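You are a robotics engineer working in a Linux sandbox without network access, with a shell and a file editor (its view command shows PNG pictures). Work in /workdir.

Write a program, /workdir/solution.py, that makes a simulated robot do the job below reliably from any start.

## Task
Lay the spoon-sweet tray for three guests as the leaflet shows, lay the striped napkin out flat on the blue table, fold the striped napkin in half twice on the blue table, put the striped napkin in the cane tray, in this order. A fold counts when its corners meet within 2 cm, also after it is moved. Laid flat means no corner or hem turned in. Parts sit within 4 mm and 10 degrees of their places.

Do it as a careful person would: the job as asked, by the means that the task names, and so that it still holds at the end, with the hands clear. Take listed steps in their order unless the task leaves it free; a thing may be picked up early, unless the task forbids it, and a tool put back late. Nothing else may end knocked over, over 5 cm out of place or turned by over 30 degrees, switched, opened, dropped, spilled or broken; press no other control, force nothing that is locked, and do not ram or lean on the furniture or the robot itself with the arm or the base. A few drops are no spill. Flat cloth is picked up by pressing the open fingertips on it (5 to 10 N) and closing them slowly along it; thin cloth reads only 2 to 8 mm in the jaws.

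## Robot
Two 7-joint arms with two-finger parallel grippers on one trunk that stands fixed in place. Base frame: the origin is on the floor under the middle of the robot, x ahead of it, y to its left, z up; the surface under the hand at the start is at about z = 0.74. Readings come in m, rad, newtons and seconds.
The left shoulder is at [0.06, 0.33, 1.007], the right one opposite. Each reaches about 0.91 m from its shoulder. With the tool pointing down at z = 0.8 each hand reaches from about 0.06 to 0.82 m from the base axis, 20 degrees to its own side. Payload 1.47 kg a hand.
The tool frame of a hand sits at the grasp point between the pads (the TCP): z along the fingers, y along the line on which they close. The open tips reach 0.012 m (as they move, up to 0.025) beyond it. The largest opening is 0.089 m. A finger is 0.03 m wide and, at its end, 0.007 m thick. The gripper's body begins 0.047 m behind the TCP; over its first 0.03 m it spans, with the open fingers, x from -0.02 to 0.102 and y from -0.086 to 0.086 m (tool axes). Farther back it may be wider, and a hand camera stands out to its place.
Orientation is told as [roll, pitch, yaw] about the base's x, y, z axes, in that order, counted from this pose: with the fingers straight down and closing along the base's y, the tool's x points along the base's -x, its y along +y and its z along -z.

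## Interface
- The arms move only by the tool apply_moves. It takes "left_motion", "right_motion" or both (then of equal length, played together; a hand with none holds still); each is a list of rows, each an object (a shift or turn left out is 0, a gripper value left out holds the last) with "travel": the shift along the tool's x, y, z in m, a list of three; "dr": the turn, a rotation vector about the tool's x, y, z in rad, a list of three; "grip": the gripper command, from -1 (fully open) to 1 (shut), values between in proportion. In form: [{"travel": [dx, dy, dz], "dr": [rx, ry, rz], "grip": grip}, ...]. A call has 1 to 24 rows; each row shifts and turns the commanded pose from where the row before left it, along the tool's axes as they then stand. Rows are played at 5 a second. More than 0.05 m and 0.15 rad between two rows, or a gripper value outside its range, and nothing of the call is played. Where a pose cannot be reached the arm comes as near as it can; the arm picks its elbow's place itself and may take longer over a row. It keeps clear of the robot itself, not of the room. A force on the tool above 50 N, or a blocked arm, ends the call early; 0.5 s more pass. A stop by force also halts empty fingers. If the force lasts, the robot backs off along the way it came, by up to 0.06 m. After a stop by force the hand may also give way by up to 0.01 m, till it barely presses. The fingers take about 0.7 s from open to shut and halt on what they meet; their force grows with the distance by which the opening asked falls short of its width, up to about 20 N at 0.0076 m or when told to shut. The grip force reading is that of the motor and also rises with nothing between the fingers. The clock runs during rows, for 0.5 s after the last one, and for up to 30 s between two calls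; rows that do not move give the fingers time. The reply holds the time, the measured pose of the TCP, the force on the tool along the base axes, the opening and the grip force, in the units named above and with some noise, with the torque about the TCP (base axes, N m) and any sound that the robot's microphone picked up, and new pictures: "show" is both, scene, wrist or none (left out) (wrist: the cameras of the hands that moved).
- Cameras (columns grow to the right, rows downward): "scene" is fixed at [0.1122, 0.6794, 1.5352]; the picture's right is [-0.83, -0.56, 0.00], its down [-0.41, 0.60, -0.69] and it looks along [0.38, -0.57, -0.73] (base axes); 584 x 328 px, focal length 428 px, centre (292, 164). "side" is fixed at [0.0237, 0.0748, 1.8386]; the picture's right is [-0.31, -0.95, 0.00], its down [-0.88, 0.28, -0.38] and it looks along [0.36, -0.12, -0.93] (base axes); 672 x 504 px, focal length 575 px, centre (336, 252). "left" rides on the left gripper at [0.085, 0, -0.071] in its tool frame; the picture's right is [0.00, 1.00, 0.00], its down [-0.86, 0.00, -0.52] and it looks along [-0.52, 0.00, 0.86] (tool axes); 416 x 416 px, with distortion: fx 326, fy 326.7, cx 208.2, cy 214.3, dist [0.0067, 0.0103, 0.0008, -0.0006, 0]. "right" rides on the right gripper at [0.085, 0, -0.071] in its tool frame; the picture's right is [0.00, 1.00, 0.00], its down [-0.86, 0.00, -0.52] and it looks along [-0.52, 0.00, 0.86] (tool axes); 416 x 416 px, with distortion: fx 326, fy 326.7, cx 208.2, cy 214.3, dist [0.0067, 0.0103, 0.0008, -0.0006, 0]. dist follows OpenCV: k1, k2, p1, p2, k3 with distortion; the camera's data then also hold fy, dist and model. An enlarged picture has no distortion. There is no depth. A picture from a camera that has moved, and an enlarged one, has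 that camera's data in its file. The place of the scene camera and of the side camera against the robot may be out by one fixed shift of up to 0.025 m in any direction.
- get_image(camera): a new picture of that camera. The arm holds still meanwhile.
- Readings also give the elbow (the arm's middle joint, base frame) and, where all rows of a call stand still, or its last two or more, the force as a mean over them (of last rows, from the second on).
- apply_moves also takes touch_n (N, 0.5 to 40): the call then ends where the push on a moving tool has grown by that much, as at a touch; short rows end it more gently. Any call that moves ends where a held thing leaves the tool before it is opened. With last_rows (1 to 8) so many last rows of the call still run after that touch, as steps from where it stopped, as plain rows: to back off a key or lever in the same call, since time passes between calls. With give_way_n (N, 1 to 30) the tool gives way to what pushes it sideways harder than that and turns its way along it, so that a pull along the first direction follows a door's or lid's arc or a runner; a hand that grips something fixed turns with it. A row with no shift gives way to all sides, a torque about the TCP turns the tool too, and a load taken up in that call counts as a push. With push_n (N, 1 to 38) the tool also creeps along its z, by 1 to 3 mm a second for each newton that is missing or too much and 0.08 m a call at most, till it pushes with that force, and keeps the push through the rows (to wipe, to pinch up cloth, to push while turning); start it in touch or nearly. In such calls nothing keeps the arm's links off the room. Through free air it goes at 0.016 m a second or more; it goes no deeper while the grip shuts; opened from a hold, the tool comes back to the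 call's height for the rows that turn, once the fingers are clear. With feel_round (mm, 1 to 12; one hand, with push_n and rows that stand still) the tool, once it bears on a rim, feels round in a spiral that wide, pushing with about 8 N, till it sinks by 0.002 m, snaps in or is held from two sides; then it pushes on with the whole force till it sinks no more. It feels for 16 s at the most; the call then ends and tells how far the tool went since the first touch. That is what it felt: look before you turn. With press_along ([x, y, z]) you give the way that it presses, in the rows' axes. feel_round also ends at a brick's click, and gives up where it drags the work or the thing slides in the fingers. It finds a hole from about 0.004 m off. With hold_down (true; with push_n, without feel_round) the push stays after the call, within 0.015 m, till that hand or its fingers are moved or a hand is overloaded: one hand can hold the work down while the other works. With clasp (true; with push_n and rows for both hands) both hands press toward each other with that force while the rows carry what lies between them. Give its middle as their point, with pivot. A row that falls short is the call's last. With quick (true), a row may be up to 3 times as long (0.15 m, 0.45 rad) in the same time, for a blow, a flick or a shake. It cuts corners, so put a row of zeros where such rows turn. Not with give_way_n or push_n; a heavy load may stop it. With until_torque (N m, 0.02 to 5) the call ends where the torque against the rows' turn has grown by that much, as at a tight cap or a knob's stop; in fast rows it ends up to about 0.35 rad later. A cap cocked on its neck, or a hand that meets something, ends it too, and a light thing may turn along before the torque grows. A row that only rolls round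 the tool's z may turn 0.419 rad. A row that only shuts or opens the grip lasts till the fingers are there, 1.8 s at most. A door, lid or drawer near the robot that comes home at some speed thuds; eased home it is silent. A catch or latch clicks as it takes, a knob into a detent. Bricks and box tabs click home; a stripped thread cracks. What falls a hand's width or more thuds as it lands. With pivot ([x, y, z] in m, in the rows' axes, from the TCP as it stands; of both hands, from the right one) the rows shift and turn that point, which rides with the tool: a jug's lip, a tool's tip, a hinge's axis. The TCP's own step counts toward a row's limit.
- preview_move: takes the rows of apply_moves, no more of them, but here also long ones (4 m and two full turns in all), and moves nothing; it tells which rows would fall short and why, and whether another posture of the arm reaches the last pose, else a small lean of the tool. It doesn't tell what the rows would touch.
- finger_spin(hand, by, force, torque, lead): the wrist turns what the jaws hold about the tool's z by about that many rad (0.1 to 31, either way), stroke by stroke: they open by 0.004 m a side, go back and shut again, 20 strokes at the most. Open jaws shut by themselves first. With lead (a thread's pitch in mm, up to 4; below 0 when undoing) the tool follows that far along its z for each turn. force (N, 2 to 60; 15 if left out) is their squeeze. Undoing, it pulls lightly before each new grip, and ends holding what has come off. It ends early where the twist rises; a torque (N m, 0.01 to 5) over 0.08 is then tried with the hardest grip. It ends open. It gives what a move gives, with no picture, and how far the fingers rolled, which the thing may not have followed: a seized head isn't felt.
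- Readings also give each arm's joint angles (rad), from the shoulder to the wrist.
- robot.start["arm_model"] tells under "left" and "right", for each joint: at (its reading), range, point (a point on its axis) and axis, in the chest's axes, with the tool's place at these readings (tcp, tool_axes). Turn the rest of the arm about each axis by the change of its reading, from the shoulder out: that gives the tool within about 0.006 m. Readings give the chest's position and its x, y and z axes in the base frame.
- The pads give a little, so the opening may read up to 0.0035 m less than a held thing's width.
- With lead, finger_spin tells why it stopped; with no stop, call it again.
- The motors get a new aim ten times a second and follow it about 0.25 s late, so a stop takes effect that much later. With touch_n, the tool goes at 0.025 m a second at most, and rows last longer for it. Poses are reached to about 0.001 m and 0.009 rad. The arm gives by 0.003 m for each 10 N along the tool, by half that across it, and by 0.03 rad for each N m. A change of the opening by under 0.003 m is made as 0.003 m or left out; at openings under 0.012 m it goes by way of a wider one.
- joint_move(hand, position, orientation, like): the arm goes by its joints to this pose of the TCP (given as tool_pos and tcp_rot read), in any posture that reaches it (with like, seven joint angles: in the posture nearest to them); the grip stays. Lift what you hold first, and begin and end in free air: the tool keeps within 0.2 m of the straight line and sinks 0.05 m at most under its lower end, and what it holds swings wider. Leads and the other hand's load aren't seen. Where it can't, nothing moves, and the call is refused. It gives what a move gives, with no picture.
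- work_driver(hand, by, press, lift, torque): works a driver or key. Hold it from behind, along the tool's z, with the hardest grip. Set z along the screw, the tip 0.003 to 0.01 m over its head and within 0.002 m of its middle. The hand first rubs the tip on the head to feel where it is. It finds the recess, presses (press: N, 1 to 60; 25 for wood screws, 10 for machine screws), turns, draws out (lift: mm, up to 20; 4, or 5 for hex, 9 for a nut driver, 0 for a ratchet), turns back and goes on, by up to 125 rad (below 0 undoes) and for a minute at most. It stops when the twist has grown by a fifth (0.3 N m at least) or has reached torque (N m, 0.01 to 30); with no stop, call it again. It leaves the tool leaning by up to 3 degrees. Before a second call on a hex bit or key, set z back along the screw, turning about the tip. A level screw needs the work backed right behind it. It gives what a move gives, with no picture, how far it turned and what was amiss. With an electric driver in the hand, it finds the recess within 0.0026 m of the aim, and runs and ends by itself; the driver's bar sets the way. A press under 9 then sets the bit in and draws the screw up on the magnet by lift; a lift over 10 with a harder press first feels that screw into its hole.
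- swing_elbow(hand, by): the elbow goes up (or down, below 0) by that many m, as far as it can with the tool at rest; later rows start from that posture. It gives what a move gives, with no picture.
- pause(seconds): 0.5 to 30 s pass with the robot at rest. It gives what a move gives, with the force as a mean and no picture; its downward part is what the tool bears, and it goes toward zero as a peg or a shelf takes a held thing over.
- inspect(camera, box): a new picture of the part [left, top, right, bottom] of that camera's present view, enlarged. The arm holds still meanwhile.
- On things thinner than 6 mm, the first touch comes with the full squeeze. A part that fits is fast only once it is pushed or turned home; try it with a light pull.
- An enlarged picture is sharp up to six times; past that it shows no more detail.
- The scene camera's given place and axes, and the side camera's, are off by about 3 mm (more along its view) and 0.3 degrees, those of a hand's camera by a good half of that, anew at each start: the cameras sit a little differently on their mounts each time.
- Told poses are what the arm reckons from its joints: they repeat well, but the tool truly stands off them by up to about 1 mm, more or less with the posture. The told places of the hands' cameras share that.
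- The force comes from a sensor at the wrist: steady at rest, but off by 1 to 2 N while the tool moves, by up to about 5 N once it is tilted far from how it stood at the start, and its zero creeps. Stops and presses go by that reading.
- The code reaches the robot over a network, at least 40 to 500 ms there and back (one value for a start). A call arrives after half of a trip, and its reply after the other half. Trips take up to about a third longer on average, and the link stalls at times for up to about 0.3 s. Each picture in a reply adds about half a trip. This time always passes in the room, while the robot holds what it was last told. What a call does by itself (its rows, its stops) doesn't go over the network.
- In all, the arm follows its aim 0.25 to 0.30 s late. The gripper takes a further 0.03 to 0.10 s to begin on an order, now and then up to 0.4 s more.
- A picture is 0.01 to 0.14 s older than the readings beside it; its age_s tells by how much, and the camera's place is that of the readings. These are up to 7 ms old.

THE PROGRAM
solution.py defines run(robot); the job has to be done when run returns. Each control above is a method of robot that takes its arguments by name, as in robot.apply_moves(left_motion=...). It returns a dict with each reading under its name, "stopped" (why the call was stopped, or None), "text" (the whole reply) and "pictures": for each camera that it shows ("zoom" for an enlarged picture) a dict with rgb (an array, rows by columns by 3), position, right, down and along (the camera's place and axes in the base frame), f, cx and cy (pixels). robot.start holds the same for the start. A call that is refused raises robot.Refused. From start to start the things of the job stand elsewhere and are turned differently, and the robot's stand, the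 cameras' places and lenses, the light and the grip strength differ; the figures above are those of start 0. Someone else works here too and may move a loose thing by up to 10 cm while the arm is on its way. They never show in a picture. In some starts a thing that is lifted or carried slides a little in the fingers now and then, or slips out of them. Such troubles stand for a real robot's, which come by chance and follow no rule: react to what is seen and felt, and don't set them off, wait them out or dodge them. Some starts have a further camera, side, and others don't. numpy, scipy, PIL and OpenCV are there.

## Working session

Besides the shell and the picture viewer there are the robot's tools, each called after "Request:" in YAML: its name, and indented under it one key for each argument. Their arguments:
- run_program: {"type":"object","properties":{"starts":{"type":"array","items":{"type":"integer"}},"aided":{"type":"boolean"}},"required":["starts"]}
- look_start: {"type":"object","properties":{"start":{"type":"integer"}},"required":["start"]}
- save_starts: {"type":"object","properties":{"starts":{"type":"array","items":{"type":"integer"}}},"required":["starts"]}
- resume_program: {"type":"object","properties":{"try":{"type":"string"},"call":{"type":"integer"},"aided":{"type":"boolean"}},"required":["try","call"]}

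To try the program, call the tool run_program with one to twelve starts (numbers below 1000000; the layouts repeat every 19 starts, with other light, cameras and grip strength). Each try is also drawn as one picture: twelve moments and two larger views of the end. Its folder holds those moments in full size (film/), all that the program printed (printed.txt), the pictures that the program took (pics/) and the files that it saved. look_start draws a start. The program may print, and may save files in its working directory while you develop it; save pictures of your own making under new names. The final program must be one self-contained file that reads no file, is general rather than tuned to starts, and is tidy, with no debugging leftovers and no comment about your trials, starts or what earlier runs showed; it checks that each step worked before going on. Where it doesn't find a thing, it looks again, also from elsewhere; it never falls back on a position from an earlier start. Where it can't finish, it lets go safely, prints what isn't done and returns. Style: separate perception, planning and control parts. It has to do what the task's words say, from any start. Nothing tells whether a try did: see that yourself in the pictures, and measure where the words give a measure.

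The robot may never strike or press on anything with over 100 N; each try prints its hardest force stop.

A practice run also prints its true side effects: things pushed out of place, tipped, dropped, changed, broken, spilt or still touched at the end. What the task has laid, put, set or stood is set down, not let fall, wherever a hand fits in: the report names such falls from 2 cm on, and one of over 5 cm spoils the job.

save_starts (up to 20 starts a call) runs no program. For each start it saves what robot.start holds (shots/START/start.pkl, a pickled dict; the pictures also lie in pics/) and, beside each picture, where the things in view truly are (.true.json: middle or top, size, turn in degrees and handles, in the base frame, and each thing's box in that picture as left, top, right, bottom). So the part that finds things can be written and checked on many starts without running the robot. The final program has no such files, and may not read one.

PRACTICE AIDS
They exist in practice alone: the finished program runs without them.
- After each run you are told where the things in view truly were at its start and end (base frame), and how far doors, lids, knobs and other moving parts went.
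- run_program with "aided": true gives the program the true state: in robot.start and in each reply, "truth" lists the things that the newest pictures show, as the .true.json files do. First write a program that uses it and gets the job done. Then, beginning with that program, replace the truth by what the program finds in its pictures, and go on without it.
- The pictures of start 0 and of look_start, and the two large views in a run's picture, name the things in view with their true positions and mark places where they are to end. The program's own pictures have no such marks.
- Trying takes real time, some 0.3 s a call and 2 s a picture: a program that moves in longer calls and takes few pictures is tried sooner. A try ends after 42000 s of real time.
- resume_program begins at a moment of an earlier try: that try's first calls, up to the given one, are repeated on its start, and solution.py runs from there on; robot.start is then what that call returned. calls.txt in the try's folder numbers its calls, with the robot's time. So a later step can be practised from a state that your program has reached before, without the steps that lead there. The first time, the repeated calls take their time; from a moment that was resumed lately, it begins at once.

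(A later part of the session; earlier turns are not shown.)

```bash
cd /workdir && export OMP_NUM_THREADS=1 && cat > dev/cs.sh <<'E'
for d in "$@"; do echo "== $d"; grep -v "^  #\|refresh\|^survey\|^SNAP hang\|^RIM\|^EDGE\|^TUG" $d/log.txt | sed "s/'left'/L/;s/'right'/R/;s/SNAP view/V/;s/share //" | awk '/^V|^FOLD|^VARIANT/{printf "\n%s ", $0; next} {printf "| %s ", $0}' | cut -c1-${W:-210}; echo; done
E
chmod +x dev/cs.sh; dev/cs.sh runs/026_start15{0,1,3,4,7}
```

```text
== runs/026_start150

VARIANT {'along': True, 'tilt': (0.7, 0.7), 'watch': True} | mount right [-0.5215  1.2445 -0.3655  0.4153 -0.659  -0.066 ] 0.9935 | SITE [ 0.444 -0.248] 0.5 
V 49 0.33 mis [146, 120, 47] T 0.31 [59, 172, 111, 182, 225, 154] z [1 1 1 1] | PINCH {R: 0.0021} 0.0112 
V 61 0.36 mis [155, 92, 68] T 0.34 [74, 192, 99, 221, 255, 183] z [1 1 1 1] | SETBACK it was moved 
V 70 0.36 mis [157, 89, 71] T 0.34 [74, 192, 99, 221, 255, 183] z [1 1 1 1] | PINCH {R: 0.0023} 0.0101 
V 82 0.40 mis [245, 110, 171] T 0.39 [133, 186, 138, 238, 315, 114] z [2 1 1 0] | PINCH {R: 0.0021} 0.0061 
V 94 0.29 mis [243, 108, 187] T 0.3 [136, 196, 95, 234, 323, 121] z [1 1 1 1] | PINCH {R: 0.0021} -0.0205 | TROUBLE the napkin is not to be seen in full 

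== runs/026_start151

VARIANT {'along': False, 'tilt': (0.7, 0.0), 'watch': True} | mount right [-0.2238  2.1321  0.5336  1.9103  0.7557  0.7075] 1.0 | SITE [ 0.484 -0.3  ] 0.6 
V 49 0.33 mis [135, 119, 54] T 0.3 [51, 162, 124, 140, 207, 122] z [3 1 1 1] | PINCH {R: 0.0019} 0.0187 
V 60 0.49 mis [140, 103, 103] T 0.46 [59, 220, 188, 239, 279, 202] z [1 1 1 2] | PINCH {R: 0.0019, L: 0.0019} 0.0254 | SPAN 0.2064 0.225 1.6874 
V 81 0.95 mis [60, 131, 140] T 0.9 [264, 218, 243, 274, 338, 365] z [ 6 10  1  1] | PINCH {R: 0.0019, L: 0.0025} 0.0215 | SPAN 0.2518 0.2555 0.1107 
V 104 1.02 mis [17, 133, 138] T 0.96 [262, 267, 264, 275, 380, 375] z [ 1  2 12  1] | PINCH {R: 0.0025, L: 0.0025} 0.0164 | SPAN 0.2604 0.254 0.0714 
V 127 0.99 mis [43, 137, 140] T 0.94 [276, 270, 267, 261, 381, 378] z [ 3  1 13  1] | PINCH {R: 0.0025, L: 0.0031} 0.0216 | SPAN 0.2591 0.2554 0.0154 
V 148 1.04 mis [7, 138, 142] T 0.99 [272, 269, 272, 277, 388, 383] z [4 4 5 1] | FLAT 
FOLD Line(0.480 -0.306 y0.60 s0.258 h0.100 t0.0) Line(0.420 -0.285 y0.85 s0.255 h0.008 t0.7) 0.0134 | PINCH {R: 0.0019, L: 0.0019} 0.0134 | TRACE short | TRACE short | TRACE short | TRACE short 
V 167 0.54 mis [135, 13, 148] T 0.51 [8, 275, 12, 277, 277, 276] z [1 8 7 2] 
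FOLD Line(0.468 -0.229 y-0.82 s0.128 h0.100 t0.0) Line(0.417 -0.215 y-0.82 s0.125 h0.008 t0.0) 0.0145 | PINCH {R: 0.0015, L: 0.0043} 0.0145 
V 183 0.28 mis [147, 130, 20] T 0.26 [6, 15, 18, 21, 17, 23] z [1 6 1 1] 

== runs/026_start153

VARIANT {'along': False, 'tilt': (0.7, 0.0), 'watch': True} | mount right [ 0.8656  3.3984  0.6432 11.171   0.7882  0.1765] 0.9965 | SITE [ 0.532 -0.212] 0.45 
V 48 0.33 mis [130, 125, 37] T 0.31 [36, 186, 119, 162, 216, 149] z [1 1 1 1] | PINCH {R: 0.0024} 0.0158 
V 59 0.37 mis [219, 84, 103] T 0.35 [41, 229, 112, 236, 258, 221] z [18  1  1  1] | PINCH {R: 0.0048, L: 0.0027} 0.0192 | SPAN 0.2066 0.2303 1.4492 
V 82 0.59 mis [159, 61, 124] T 0.56 [107, 259, 198, 259, 299, 295] z [ 2 17  1  2] | PINCH {R: 0.0024, L: 0.002} 0.0392 | SPAN 0.2466 0.2548 0.1352 
V 103 0.89 mis [37, 131, 132] T 0.85 [232, 253, 268, 269, 370, 352] z [1 3 1 2] | PINCH {R: 0.0044, L: 0.0024} 0.0263 | SPAN 0.2569 0.2549 0.3505 
V 124 1.00 mis [18, 134, 141] T 0.95 [244, 274, 270, 267, 371, 375] z [ 3 10  2  1] | PINCH {R: 0.0024, L: 0.0024} 0.0492 | SPAN 0.2572 0.2556 -0.1583 
V 145 1.02 mis [11, 136, 141] T 0.97 [256, 272, 273, 272, 377, 381] z [1 5 1 1] | FLAT 
FOLD Line(0.534 -0.214 y0.46 s0.258 h0.100 t0.0) Line(0.473 -0.163 y1.21 s0.255 h0.008 t0.7) 0.0094 | PINCH {R: 0.0071, L: 0.002} 0.0094 
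V 162 0.46 mis [191, 59, 137] T 0.44 [6, 238, 11, 225, 234, 230] z [12 12 81 73] | Traceback (most recent call last): |   File "solution.py", line 1716, in run |     _SPY.append(Spy(robot)); return _run(_SPY[0]

== runs/026_start154

VARIANT {'along': False, 'tilt': (0.7, 0.0), 'watch': True} | mount right [ 1.5182 -0.1433 -7.6944  2.8626  0.6276  0.0268] 0.984 | SITE [ 0.484 -0.216] 0.45 
V 48 0.34 mis [128, 119, 43] T 0.31 [54, 185, 124, 169, 227, 155] z [1 1 1 2] | PINCH {R: 0.0026} 0.02 
V 62 0.36 mis [187, 61, 102] T 0.35 [57, 220, 129, 237, 277, 194] z [6 1 1 1] | PINCH {R: 0.0036, L: 0.0089} 0.0149 | SPAN 0.2274 0.2537 0.2694 
V 83 0.46 mis [144, 118, 157] T 0.44 [245, 251, 227, 258, 294, 32] z [1 1 1 2] | PINCH {R: 0.0017, L: 0.0026} 0.017 | SPAN 0.204 0.213 1.2514 
V 104 0.78 mis [87, 95, 126] T 0.74 [120, 234, 262, 258, 335, 261] z [3 0 2 6] | PINCH {R: 0.002, L: 0.0023} 0.0348 | SPAN 0.214 0.2304 1.7416 
V 123 0.74 mis [111, 105, 124] T 0.71 [134, 255, 217, 266, 301, 322] z [2 8 1 1] | PINCH {R: 0.0026, L: 0.0017} 0.0205 | SPAN 0.2438 0.2561 0.0017 
V 144 0.89 mis [58, 124, 137] T 0.84 [260, 258, 187, 272, 331, 357] z [2 4 1 1] | PINCH {R: 0.002, L: 0.0017} 0.0308 | SPAN 0.2561 0.2558 0.0924 
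V 164 1.02 mis [11, 134, 138] T 0.97 [256, 269, 270, 272, 383, 372] z [ 5 15  4  1] | FLAT 
FOLD Line(0.479 -0.229 y0.51 s0.257 h0.100 t0.0) Line(0.417 -0.163 y1.01 s0.254 h0.008 t0.7) 0.0096 | PINCH {R: 0.002, L: 0.002} 0.0096 
V 180 0.46 mis [154, 77, 141] T 0.48 [46, 236, 7, 263, 269, 231] z [24 11  1  5] 
FOLD Line(0.442 -0.120 y-0.55 s0.116 h0.100 t0.0) Line(0.418 -0.137 y-0.55 s0.113 h0.008 t0.0) 0.0029 | PINCH {R: 0.0017, L: 0.0063} 0.0029 
V 196 0.27 mis [141, 140, 30] T 0.25 [6, 18, 10, 16, 13, 19] z [1 5 1 8] 

== runs/026_start157

VARIANT {'along': True, 'tilt': (0.7, 0.7), 'watch': True} | mount right [0.7576 0.8174 2.6279 0.6109 0.7971 0.0083] 0.9732 | SITE [ 0.448 -0.24 ] 0.5 
V 48 0.34 mis [132, 126, 56] T 0.31 [32, 187, 107, 186, 216, 168] z [1 1 1 1] | PINCH {R: 0.0032} 0.0229 
V 63 0.34 mis [217, 82, 128] T 0.33 [27, 226, 84, 240, 251, 213] z [ 1  1  1 11] | PINCH {R: 0.0085, L: 0.0015} 0.0091 | SPAN 0.1644 0.2005 -0.131 
V 82 0.51 mis [149, 149, 156] T 0.48 [257, 259, 213, 231, 292, 48] z [1 1 1 5] | PINCH {R: 0.0095, L: 0.002} 0.0034 | SPAN 0.1753 0.1998 0.6992 
V 101 0.76 mis [80, 123, 127] T 0.72 [258, 267, 219, 133, 336, 256] z [5 1 1 2] | PINCH {R: 0.0075, L: 0.0025} 0.0166 | SPAN 0.173 0.198 2.1797 
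V 123 1.01 mis [20, 128, 133] T 0.95 [262, 264, 265, 256, 359, 381] z [1 1 6 1] | SETBACK it was moved 
V 130 1.01 mis [20, 128, 133] T 0.95 [262, 264, 265, 256, 359, 381] z [1 1 6 1] | PINCH {R: 0.002, L: 0.0092} 0.0116 | TRACE short | TRACE short | TRACE short | TRACE short | TRACE short | TRACE lost | SPAN 0.1
V 155 0.87 mis [84, 129, 133] T 0.83 [265, 271, 181, 265, 318, 372] z [1 1 5 1] | PINCH {R: 0.0025, L: 0.0025} 0.0194 | SPAN 0.1792 0.1983 2.5416 
V 178 1.03 mis [10, 135, 135] T 0.97 [270, 268, 262, 273, 376, 383] z [1 1 5 1] | FLAT 
FOLD Line(0.447 -0.241 y0.52 s0.252 h0.100 t0.0) Line(0.396 -0.226 y1.02 s0.249 h0.008 t0.7) 0.011 | PINCH {R: 0.002, L: 0.002} 0.011 | TRACE short | TRACE short | TRACE short | TRACE short 
V 195 0.53 mis [137, 7, 140] T 0.51 [273, 10, 264, 1, 264, 273] z [1 3 7 2] 
FOLD Line(0.430 -0.164 y-0.60 s0.127 h0.100 t0.0) Line(0.446 -0.157 y-0.10 s0.124 h0.008 t-0.5) 0.0137 | PINCH {R: 0.0025, L: 0.0035} 0.0137 
V 210 0.27 mis [136, 134, 5] T 0.26 [9, 9, 11, 3, 9, 12] z [ 2  5 11  1] 
```

```bash
cd /workdir && export OMP_NUM_THREADS=1 && python3 dev/t5.py 7 225 '026_start15[01347]:view' && cp v/a.png v/b.png
```

```text
0.14415907859802246
```

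View /workdir/v/b.png

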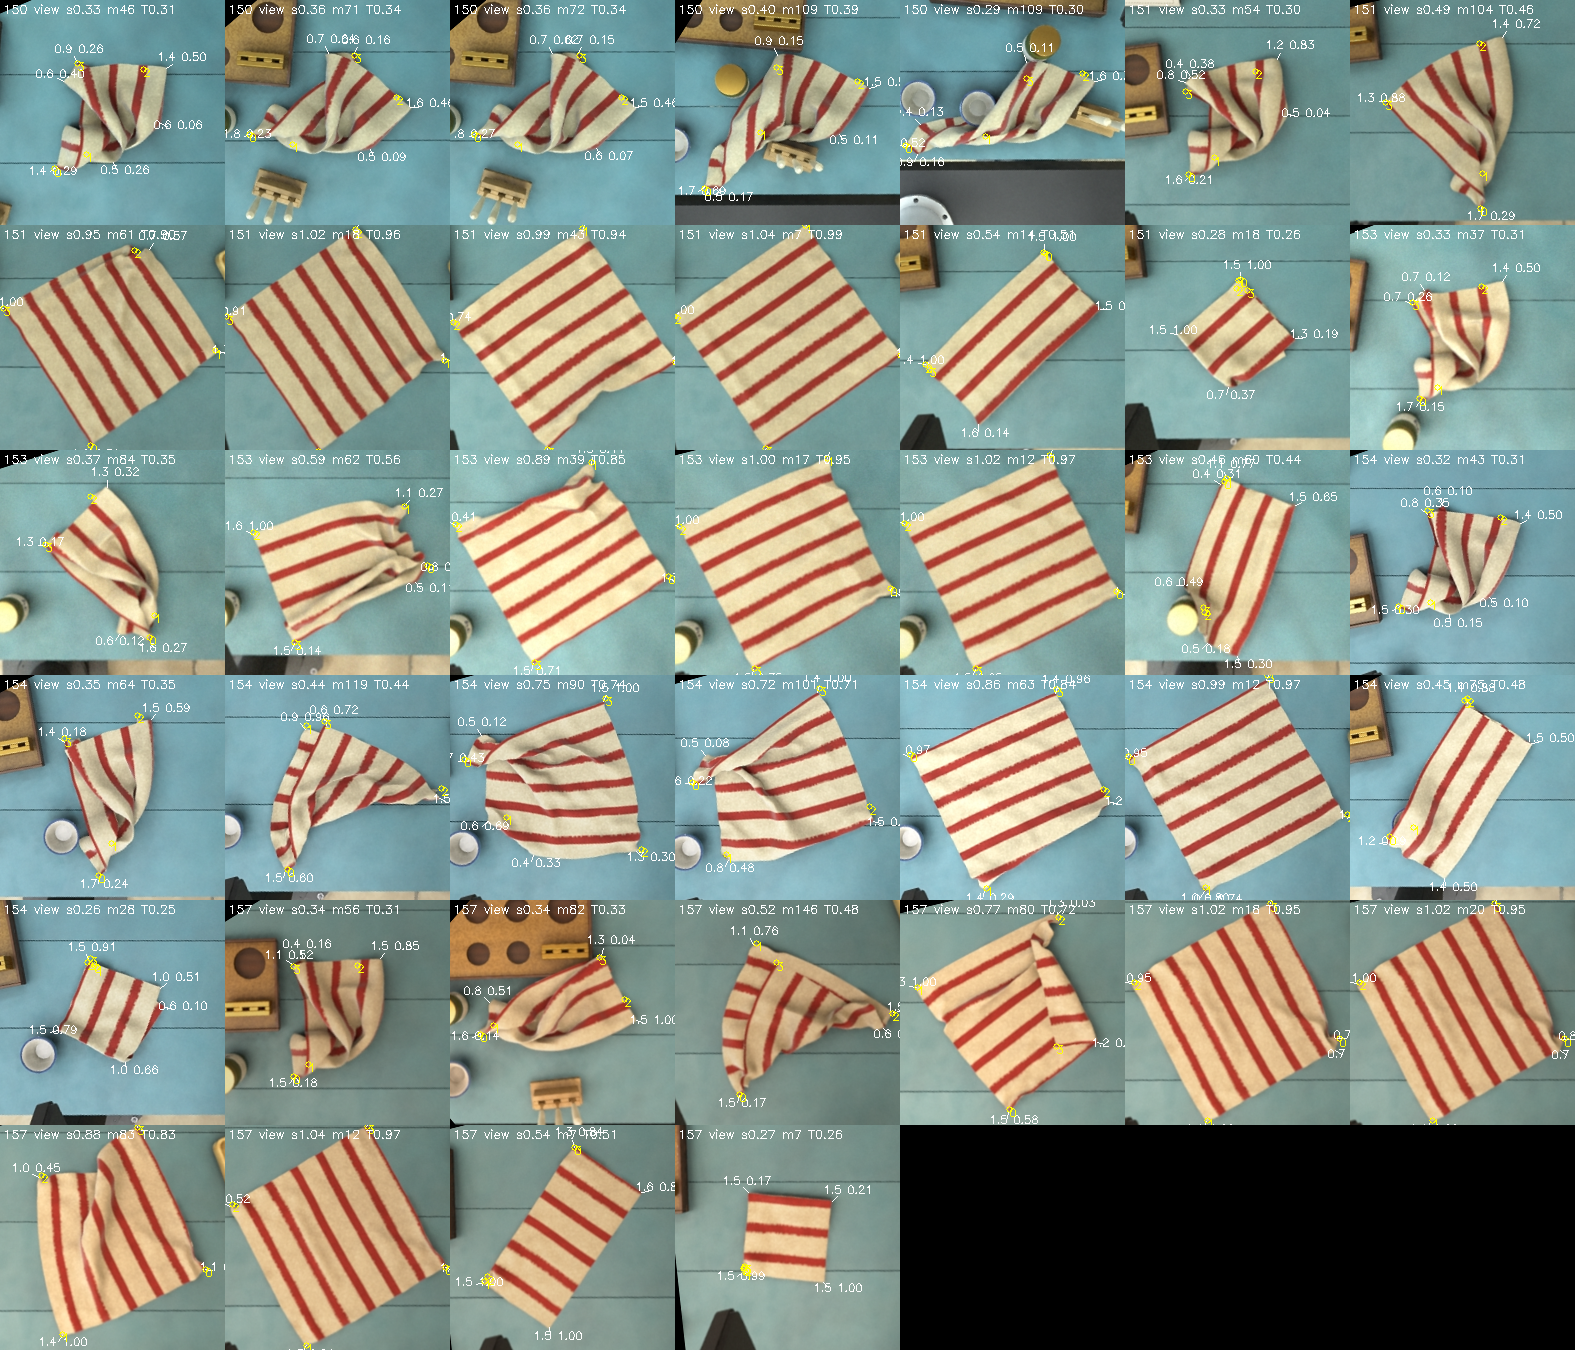

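```bash
cd /workdir && ls dev && wc -l dev/p*.py
```

```text
_var.py
base.py
build.py
cam.py
cs.sh
debug.py
layouts.pk
lib.py
m1.py
m2.py
m3.py
m4.py
m5.py
m6.py
m7.py
m8.py
maps.py
mk.sh
mont.py
moves.py
n1.py
n2.py
n3.py
old
ortho.py
p1_geometry.py
p2_perception.py
p2b_napkin.py
p3_planning.py
p3b_napkin.py
p4_control.py
p5_tray.py
p6_napkin.py
p9_run.py
pk.py
snaps.py
sum.sh
t1.py
t2.py
t3.py
t4.py
t5.py
t6.py
tickets
x_measure.py
x_survey.py
xa.py
xb.py
xc.py
xd.py
xe.py
xlib.py
xlib2.py
  161 dev/p1_geometry.py
  407 dev/p2_perception.py
  106 dev/p2b_napkin.py
  139 dev/p3_planning.py
  248 dev/p3b_napkin.py
  187 dev/p4_control.py
  194 dev/p5_tray.py
  192 dev/p6_napkin.py
   11 dev/p9_run.py
    7 dev/pk.py
 1652 total
```

```bash
cd /workdir && cat dev/p6_napkin.py
```

```text
OPT = dict(along=True, tilt=(0.7, 0.7))
FLAT_WITHIN, FOLDED_WITHIN = 0.013, 0.017


class NapkinFolder:
    """Spreads the napkin, folds it twice and lays it in the cane tray."""

    def __init__(self, bench):
        self.bench, self.arms, self.scene = bench, bench.arms, bench.scene
        self.site = self.basket_home = None

    def make_room(self):
        """Chooses where the napkin is to lie, and slides the cane tray away from there for the time being."""
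        bench, scene = self.bench, self.scene
        bench.take_turn("right")
        bench.calibrate("right", scene.basket)
        others = [solid for solid in scene.solids() if solid is not scene.basket]
        self.site, self.basket_home = plan_site(scene.table, others), scene.basket.xy.copy()
        note('SITE', self.site.xy, self.site.yaw)
        aside = scene.basket.xy + plan_shift(scene.basket, self.site, scene.table, others)
        persist("the cane tray is in the napkin's way", self.slide_basket, aside)

    def find_basket(self):
        bench, scene = self.bench, self.scene
        bench.take_turn("right")
        bench.travel("right", overview_pose("right", scene.basket.xy, 0.33), MAX_OPENING)
        if not scene.refresh(bench.look("right"), scene.basket):
            bench.survey()
            raise Setback("the cane tray is not where it was")

    def slide_basket(self, goal):
        arms, bench, basket = self.arms, self.bench, self.scene.basket
        for _ in range(3):
            self.find_basket()
            basket = self.scene.basket
            shift = goal - basket.xy
            if np.linalg.norm(shift) < 0.012:
                return
            grasp = rim_grasp(basket, shift, [solid for solid in self.scene.solids() if solid is not basket])
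            bench.travel("right", grasp.at_height(0.08), 0.03)
            arms.go("right", grasp.at_height(0.055))
            if arms.go("right", grasp, touch_n=5) == "done":
                arms.set_opening(["right"], 0.0, rows=4)
                note('RIM', arms.opening("right"), shift)
                if arms.opening("right") > 0.003:
                    arms.go("right", arms.pose("right").moved(shift), speed=0.1)
                    basket.xy = basket.xy + arms.pose("right").xy - grasp.xy
                arms.set_opening(["right"], 0.022)
            arms.go("right", arms.pose("right").at_height(0.09))
        raise Setback("it does not follow the hand")

    def view(self):
        """Looks down on the napkin, from other places again until all of it is in the picture."""
        bench, scene = self.bench, self.scene
        for turn in (0.0, 0.0, 0.7, -0.7, 0.0):
            bench.take_turn("right")
            bench.travel("right", overview_pose("right", scene.napkin, 0.46, turn), MAX_OPENING)
            cloth = Cloth([bench.look("right")], Grid.around(scene.napkin, 0.3, 0.001), scene)
            if cloth.found:
                scene.napkin = cloth.centre
            else:
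                bench.survey()
            if cloth.whole:
                note('CLOTH', cloth, self.arms.robot.n)
                return cloth
        raise Trouble("the napkin is not to be seen in full")

    def work_jaws(self, shifts, opening, push, rows):
        """Opens or shuts jaws that press on the table, while the hands move along their own axes."""
        arms = self.arms
        for hand in shifts:
            arms.go(hand, arms.pose(hand).at_height(0.015), speed=0.02, touch_n=2)
        ramps = {hand: np.linspace(grip_command(arms.opening(hand)), grip_command(opening), rows + 1)[1:] for hand in shifts}
        arms.play({hand: [{"grip": float(grip), "travel": [0.0, shifts[hand] / rows, 0.0]} for grip in ramp]
                   for hand, ramp in ramps.items()}, push_n=push)

    def holds(self, hand):
        return self.arms.opening(hand) > 0.0006

    def pinch_up(self, cloth, carry, push=6):
        """Pinches the cloth where a carry begins, if it still lies as it was seen."""
        arms, hands = self.arms, list(carry.pinches)[::-1]
        for hand in hands:
            self.bench.travel(hand, carry.start_pose(hand).at_height(0.075), carry.pinches[hand].opening)
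        if not cloth.agrees_with(self.bench.look(hands[0]), self.scene):
            self.rise(hands)
            raise Setback("it was moved")
        arms.follow({hand: [carry.start_pose(hand).at_height(0.036)] for hand in hands}, speed=0.12)
        self.work_jaws(carry.shifts(), 0.0, push, 8)
        for _ in range(3):
            unshut = [hand for hand in hands if arms.squeeze(hand) < 10]
            if unshut:
                arms.set_opening(unshut, 0.0, rows=3, push_n=push)
        note('PINCH', {hand: arms.opening(hand) for hand in hands}, carry.margin)
        if not all(self.holds(hand) for hand in hands):
            self.smooth_out(carry)
            raise Setback("the jaws missed it")

    def smooth_out(self, carry):
        """Undoes the pinches on the table, so that the cloth between the fingers lies flat again."""
        shifts = {hand: -shift for hand, shift in carry.shifts().items()}
        self.work_jaws(shifts, next(iter(carry.pinches.values())).opening, 3, 6)
        self.rise(shifts)

    def rise(self, hands):
        self.arms.follow({hand: [self.arms.pose(hand).moved(up=0.07)] for hand in hands}, speed=0.15)

    def trace(self, carry, lines, speed=0.15):
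        """Takes the hands along lines, also on from where a call ended early."""
        ways = carry.poses(lines)
        lead = next(iter(ways))
        while ways[lead]:
            outcome = self.arms.follow(ways, speed)
            if outcome in ("done", "blocked"):
                break
            note('TRACE', outcome)
            nearest = np.argmin([dist(pose.p, self.arms.pose(lead).p) for pose in ways[lead]])
            ways = {hand: way[max(nearest, 1):] for hand, way in ways.items()}

    def stretch(self, carry):
        """Draws the hands apart until the hem between them is taut, and gives the span at which it just is not."""
        arms = self.arms
        arms.follow(carry.poses(carry.down[:1]), speed=0.012, touch_n=2)
        tips = [arms.pose(hand).p + TIP_LENGTH * arms.pose(hand).R[:, 2] for hand in HANDS]
        taut = (arms.force("right") - arms.force("left")) @ unit(tips[0] - tips[1]) / 2
        note('SPAN', carry.up[-1].span, dist(*tips), taut)
        return dist(*tips) - 0.003 - 0.001 * np.clip(taut, 0, 10)

    def spread(self):
        """Lays the napkin out by two of its tips at a time, until it lies as a full square."""
        held, tugged = [], False
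        for _ in range(14):
            cloth = self.view()
            if cloth.misshape((NAPKIN_SIDE, NAPKIN_SIDE)) < FLAT_WITHIN:
                return cloth
            carry = None if cloth.share < 0.45 and not tugged else self.choose_spreading(cloth, held)
            try:
                if carry:
                    held, tugged = [carry.down[-1].end(hand) for hand in HANDS], False
                    self.lay_out(cloth, carry)
                else:
                    self.tug(cloth)
                    held, tugged = [], True
            except Setback as setback:
                note('SETBACK', setback)
                continue
        raise Trouble("the napkin does not lie flat")

    def choose_spreading(self, cloth, held):
        """The carry by the likeliest hem that both hands reach, rather not the one that was held last."""
        def merit(pair):
            again = sum(any(dist(tip.xy, spot) < 0.07 for spot in held) for tip in pair)
            return edge_merit(cloth, *pair) - 0.3 * again

        pairs = [pair for pair in itertools.permutations(cloth.tips(), 2) if merit(pair) > 0
                 and abs(wrap(Line.between(pair[0].xy, pair[1].xy).yaw - self.site.yaw)) < 2.1]
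        for left, right in sorted(pairs, key=merit, reverse=True):
            carry = plan_spreading(cloth, left, right, self.site, self.scene.solids(), OPT['along'])
            note('EDGE', left, right, merit((left, right)), carry.margin)
            if carry.margin > 0.002:
                return carry

    def tug(self, cloth):
        tip = max(cloth.tips(), key=lambda tip: min(tip.turn, 1.0) - 8 * tip.xy[0])
        carry = plan_tug(cloth, tip, self.scene.table, self.scene.solids())
        note('TUG', tip, carry.down[-1], carry.margin)
        self.pinch_up(cloth, carry)
        self.trace(carry, carry.up + carry.down, 0.12)
        self.smooth_out(carry)
        self.scene.napkin = (cloth.centre + carry.down[-1].middle) / 2

    def lay_out(self, cloth, carry):
        self.pinch_up(cloth, carry)
        self.trace(carry, carry.up, 0.18)
        span = self.stretch(carry)
        note('HANG', self.arms.robot)
        self.trace(carry, [replace(line, span=span) for line in carry.down])
        self.smooth_out(carry)
        self.scene.napkin = self.site.xy

    def fold(self, cloth, tilt):
        arms, carry = self.arms, plan_fold(cloth, self.site, self.scene.table, self.scene.solids(), tilt)
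        note('FOLD', carry.up[0], carry.down[-1], carry.margin)
        self.pinch_up(cloth, carry, 7)
        self.trace(carry, carry.up + carry.down, 0.12)
        arms.set_opening(HANDS, 0.014, rows=3)
        arms.follow({hand: [pose.at(pose.p - 0.035 * pose.R[:, 2]), pose.at(pose.p - 0.05 * pose.R[:, 2] + 0.06 * UP)]
                     for hand, pose in zip(HANDS, map(arms.pose, HANDS))}, speed=0.1)
        self.scene.napkin = self.site.xy
        return self.view()
```

```bash
cd /workdir && cat dev/p3b_napkin.py
```

```text
SIDE = {"left": 1, "right": -1}
FINGERTIP = patch(np.linspace(-0.014, 0.014, 15), np.linspace(0.0005, 0.0065, 4))
CORNER_OPENING, FOLD_OPENING = 0.038, 0.044
TIP_LENGTH = 0.025


def plan_site(table, solids):
    """Where the napkin can lie flat with room round it and in reach of both hands."""
    ground, grid = Grid((0.05, -0.75), (0.95, 0.55), 0.002), Grid((0.3, -0.5), (0.7, 0.3), 0.004)
    free = 0.01 - table.gap(ground.xy)
    for solid in solids:
        free = np.minimum(free, solid.gap(ground.xy) - 0.2 * np.clip(solid.lift + solid.kind.height - 0.04, 0, 0.12))
    steps, best = np.linspace(-0.5, 0.5, 14) * NAPKIN_SIDE, None
    for yaw in np.arange(-0.4, 0.7, 0.05):
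        site = Thing(NAPKIN, np.zeros(2), yaw)
        room = ground.read(free, grid.xy[:, :, None] + site.outward(patch(steps, steps))).min(-1)
        reach = np.ones(grid.shape)
        for hand, end in itertools.product(HANDS, (-1, 1)):
            out = np.linalg.norm(grid.xy + site.outward((end * 0.13, SIDE[hand] * 0.12)) - SHOULDER[hand][:2], axis=-1)
            reach = np.minimum(reach, np.minimum(0.70 - out, out - 0.24))
        merit = np.minimum(room, 0.03) + 0.05 * room + 0.2 * np.minimum(reach, 0.1) + np.minimum(reach, 0.02) - 0.02 * abs(yaw)
        cell = np.unravel_index(merit.argmax(), grid.shape)
        if best is None or merit[cell] > best[0]:
            best = merit[cell], Thing(NAPKIN, grid.xy[cell], yaw)
    return best[1]


def overview_pose(hand, spot, distance, turn=0.0):
    """A pose that looks straight down on a spot, or at a slant where that is out of reach."""
    yaw = bearing(spot - SHOULDER[hand][:2]) + np.pi + turn
    poses = [viewing_pose(lifted(spot, 0), distance, yaw, slant, 0.1) for slant in (0.1, 0.0, 0.2, -0.1, 0.3, -0.2, -0.35)]
    return max(poses, key=lambda pose: min(reach_margin(hand, pose), 0.02))


def plan_shift(basket, site, table, solids):
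    """The shortest way to slide the cane tray well clear of the napkin's site."""
    shifts = [length * heading(angle) for length in np.arange(0, 0.3, 0.01) for angle in np.arange(-2.4, -0.4, 0.15)]

    def room(shift):
        edge = np.vstack([Thing(BASKET, basket.xy + part * shift, basket.yaw).corners() for part in (0.5, 1.0)])
        return min(site.gap(edge[len(edge) // 2:]).min() - 0.08, 2 * (0.03 - table.gap(edge).max()),
                   0.66 - dist(basket.xy + shift, SHOULDER["right"][:2]),
                   *(solid.gap(edge).min() - 0.01 for solid in solids), 0.0)

    return max(shifts, key=room)


def rim_grasp(basket, shift, solids):
    """The pose with the jaws astride a wall of the cane tray that is best in reach before and after a shift."""
    def merit(pose):
        ends = [pose, pose.moved(shift)]
        return (min(*(reach_margin("right", end) for end in ends), 0.04) - 0.03 * abs(unit(pose.xy - basket.xy) @ turn2(np.pi / 2) @ unit(shift))
                + min(clearance(ends, hand_points(0.03), solids).min(), 0.02))

    return max((Pose(lifted(basket.xy + 0.092 * heading(wall), 0.034), wall + turn)
                for wall in basket.yaw + np.arange(4) * np.pi / 2 for turn in (-np.pi / 2, np.pi / 2)), key=merit)


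def fingertips_at(hand, xy, height, yaw, lean=(0.0, 0.0)):
    """The pose with the shut fingertips at a point, leaning along the arm as far as its reach asks for."""
    out, best = unit(xy - SHOULDER[hand][:2]), None
    for extra in sorted(np.linspace(-0.7, 0.7, 15), key=abs) if height > 0.03 else (0.0,):
        pose = Pose([0, 0, 0], yaw, lean + extra * out)
        pose = pose.at(lifted(xy, height) - TIP_LENGTH * pose.R[:, 2])
        margin = reach_margin(hand, pose)
        if best is None or margin > best[0]:
            best = margin, pose
        if margin > 0.02:
            break
    return best[1]


@dataclass
class Line:
    """The level line between the hands' fingertips. Its yaw is the way ahead, with the left hand on the left;
    `tilt` leans the fingers that way. A line without span is one hand's place."""
    middle: np.ndarray
    yaw: float
    span: float
    height: float = 0.0
    tilt: float = 0.0

    @staticmethod
    def between(left, right):
        return Line((left + right) / 2, bearing(left - right) - np.pi / 2, dist(left, right))

    def end(self, hand):
        return self.middle + SIDE[hand] * self.span / 2 * heading(self.yaw + np.pi / 2)

    def pose(self, hand, turn):
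        return fingertips_at(hand, self.end(hand), self.height, self.yaw + turn, self.tilt * heading(self.yaw))


def hoist(first, last):
    """Lines that lead from the table up to where the cloth hangs, rising before they go across."""
    return [Line(first.middle + (last.middle - first.middle) * t ** 1.5, first.yaw + (last.yaw - first.yaw) * t ** 1.5,
                 first.span, first.height + (last.height - first.height) * np.sin(t * np.pi / 2))
            for t in np.linspace(0, 1, 7)[1:]]


def drape(last, way, length, run):
    """Lines along which cloth of a length, hanging from the hands, is drawn onto the table in the way ahead (1)
    or back (-1). It is moving that way before its lower edge touches, and is then drawn on by `run`."""
    steps = [(length + run + 0.035, length + 0.014, 0.0), (length + run - 0.015, length - 0.008, 0.1),
             (0.035, 0.035, 1.0), (0.0, last.height + 0.012, 1.0), (0.0, last.height, 1.0)]
    return [Line(last.middle - way * back * heading(last.yaw), last.yaw, last.span, height, part * last.tilt)
            for back, height, part in steps]


@dataclass
class Pinch:
    """Where open jaws press on the cloth, and how the hand moves while they shut."""
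    xy: np.ndarray
    closing: np.ndarray
    opening: float
    shift: np.ndarray


def pinch_near(cloth, xy, closing, opening, cover=0.55):
    """The spot nearest to a point at which both open fingertips lie on the cloth."""
    spots = xy + patch(*[np.arange(-0.05, 0.05, 0.001)] * 2)
    axes = np.array([turn2(np.pi / 2) @ closing, closing])
    covered = np.min([cloth.covers(spots[:, None] + side * (FINGERTIP + (0, opening / 2)) @ axes).mean(1) for side in (-1, 1)], 0)
    return spots[(np.linalg.norm(spots - xy, axis=1) + np.maximum(cover - covered, 0)).argmin()]


@dataclass
class Carry:
    """Cloth is pinched, taken up along some lines and laid down along others; `turns` are the tools' yaws on a line."""
    pinches: dict
    turns: dict
    up: list
    down: list
    margin: float

    def start_pose(self, hand):
        return Pose(lifted(self.pinches[hand].xy, TIP_LENGTH), bearing(self.pinches[hand].closing) + np.pi / 2)

    def shifts(self):
        """How far each hand moves along its own y while its jaws shut."""
        return {hand: float(self.start_pose(hand).R[:2, 1] @ pinch.shift) for hand, pinch in self.pinches.items()}

    def poses(self, lines):
        return {hand: [line.pose(hand, turn) for line in lines] for hand, turn in self.turns.items()}


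def plan_carry(pinches, first, up, down, solids):
    """Turns each tool the way round that leaves the most room to its joints, to the things about and to the other arm."""
    options, best = {hand: [] for hand in pinches}, None
    for (hand, pinch), sign in itertools.product(pinches.items(), (1, -1)):
        turn = bearing(sign * pinch.closing) + np.pi / 2 - first.yaw
        poses = [Pose(lifted(pinch.xy, TIP_LENGTH), first.yaw + turn)] + [line.pose(hand, turn) for line in up + down]
        twists = np.array([arm_posture(hand, pose)[2] for pose in poses])
        margin = min(*(reach_margin(hand, pose) for pose in poses), 2 - np.abs(np.diff(twists)).max(initial=0),
                     clearance(poses, hand_points(pinch.opening), solids).min() + 0.005)
        options[hand].append((replace(pinch, closing=sign * pinch.closing), turn, poses, margin, np.abs(twists - np.pi).max()))
    for choice in itertools.product(*options.values()):
        chosen, turns, tracks, margins, twists = zip(*choice)
        apart = [arms_apart(dict(zip(pinches, poses))) for poses in zip(*tracks) if len(poses) == 2]
        margin = min([*margins, *apart])
        merit = min(margin, 0.015) - 0.001 * sum(twists)
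        if best is None or merit > best[0]:
            best = merit, Carry(dict(zip(pinches, chosen)), dict(zip(pinches, turns)), up, down, margin)
    return best[1]


def plan_tug(cloth, tip, table, solids):
    """One hand draws a tip of the bunched napkin out sideways, low over the table."""
    pinch = Pinch(pinch_near(cloth, tip.xy, turn2(np.pi / 2) @ tip.outward, 0.036, 0.3), turn2(np.pi / 2) @ tip.outward, 0.036, np.zeros(2))
    first, carries = Line(pinch.xy, bearing(tip.outward), 0.0), []
    for length, swing in itertools.product((0.21, 0.17, 0.13), (1.35, 1.55, 1.1, 1.8, 0.6, 0.0, -0.7, -1.35)):
        end = pinch.xy + length * heading(first.yaw + swing)
        up, down = [replace(first, height=0.025)], [Line(end, first.yaw + 0.6 * swing, 0.0, height) for height in (0.025, 0.006)]
        carry = plan_carry({"right": pinch}, first, up, down, solids)
        carry.margin = min(carry.margin, -table.gap(end) - 0.03, *(solid.gap(end) - 0.03 for solid in solids))
        if carry.margin > 0.005:
            return carry
        carries.append(carry)
    return max(carries, key=lambda carry: carry.margin)


def plan_spreading(cloth, left, right, site, solids, along=True):
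    """Both hands take two tips, let the napkin hang from them, and draw it onto its site."""
    chord = Line.between(left.xy, right.xy)
    ahead, aside = heading(chord.yaw), heading(chord.yaw + np.pi / 2)
    way = -np.sign((cloth.centre - chord.middle) @ ahead)
    pinches = {}
    for hand, tip in zip(HANDS, (left, right)):
        inward = -SIDE[hand] * aside if along else -way * ahead
        pinches[hand] = Pinch(pinch_near(cloth, tip.xy, inward, CORNER_OPENING), inward, CORNER_OPENING, inward * CORNER_OPENING / 2)
    first = Line.between(*(pinches[hand].xy + pinches[hand].shift for hand in HANDS))
    inset = 0.008 if along else 0.043
    last = Line(site.outward((way * (NAPKIN_SIDE / 2 - inset), 0)), first.yaw + wrap(site.yaw - first.yaw), first.span, 0.004)
    for run in (0.04, 0.02, 0.0):
        down = drape(last, way, NAPKIN_SIDE - inset, run)
        widest = [replace(line, span=0.2 if along else 0.255) for line in down]
        carry = plan_carry(pinches, first, hoist(first, down[0]), widest, solids)
        if carry.margin > 0.008:
            break
    return carry


def edge_merit(cloth, a, b):
    """How likely two tips are the ends of one of the napkin's hems."""
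    length, ahead = dist(a.xy, b.xy), turn2(np.pi / 2) @ unit(b.xy - a.xy)
    across = (cloth.outline - a.xy) @ ahead
    beyond = min(across.max(), -across.min())
    if not 0.17 < length < NAPKIN_SIDE + 0.02:
        return -np.inf
    return (sum(tip.likeness + 0.5 * min(tip.turn, 1.4) for tip in (a, b)) - 8 * max(NAPKIN_SIDE - 0.005 - length, 0) - 25 * beyond)


def fold_pinches(line):
    return {hand: Pinch(line.end(hand), heading(line.yaw), FOLD_OPENING, np.zeros(2)) for hand in HANDS}


def plan_fold(cloth, site, table, solids, tilt):
    """Both hands pinch up the ends of a middle line, let the halves hang together, and draw them onto the table:
    on the left of the site, where both hands reach, and turned so that they can take the next middle line."""
    corners, options, best = cloth.corners(), [], None
    middles = (corners + np.roll(corners, -1, 0)) / 2
    for k in range(4):
        first, length = Line.between(middles[k], middles[k - 2]), dist(middles[k - 1], middles[k - 3]) / 2
        if first.span < 2.4 * length and abs(wrap(first.yaw - site.yaw)) < 2.2:
            first.span -= 0.016 if first.span > 0.75 * NAPKIN_SIDE else 0.008
            if plan_carry(fold_pinches(first), first, [], [], solids).margin > -0.005:
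                options += [(first, length, *choice) for choice in itertools.product(
                    np.linspace(-1.75, 1.75, 15), (-1, 1), (0.06, 0.1, 0.02), (1.0, 0.7))]
    for first, length, swing, way, aside, part in sorted(options, key=lambda o: abs(o[2]) + 8 * (1 - o[5]) + 10 * abs(o[4] - 0.06)):
        half = Thing(Kind("napkin", (length / 2, first.span / 2 + 0.008), 0.0, 0.0), site.outward((0, aside)), first.yaw + swing)
        margin = min(-table.gap(half.corners()).max() - 0.005, *(solid.gap(half.corners()).min() - 0.01 for solid in solids))
        if first.span > 0.75 * NAPKIN_SIDE and margin > 0:
            lines = [Line(half.xy, half.yaw + turn, length - 0.008) for turn in (-np.pi / 2, np.pi / 2)]
            margin = max(plan_carry(fold_pinches(line), line, [], [], solids).margin for line in lines) - 0.005
        if best and margin < min(best.margin, 0.01):
            continue
        hanging, raised = length - FOLD_OPENING / 2, replace(first, height=0.1)
        last = Line(half.outward((way * (hanging - length / 2), 0)), half.yaw, first.span - 0.003, 0.008, -way * tilt * part)
        down = drape(last, way, hanging, 0.02)
        carry = plan_carry(fold_pinches(first), first, [raised] + hoist(raised, down[0])[1::2], down, solids)
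        carry.margin = min(carry.margin, margin)
        if best is None or carry.margin > best.margin:
            best = carry
        if best.margin > 0.008:
            break
    return best
```

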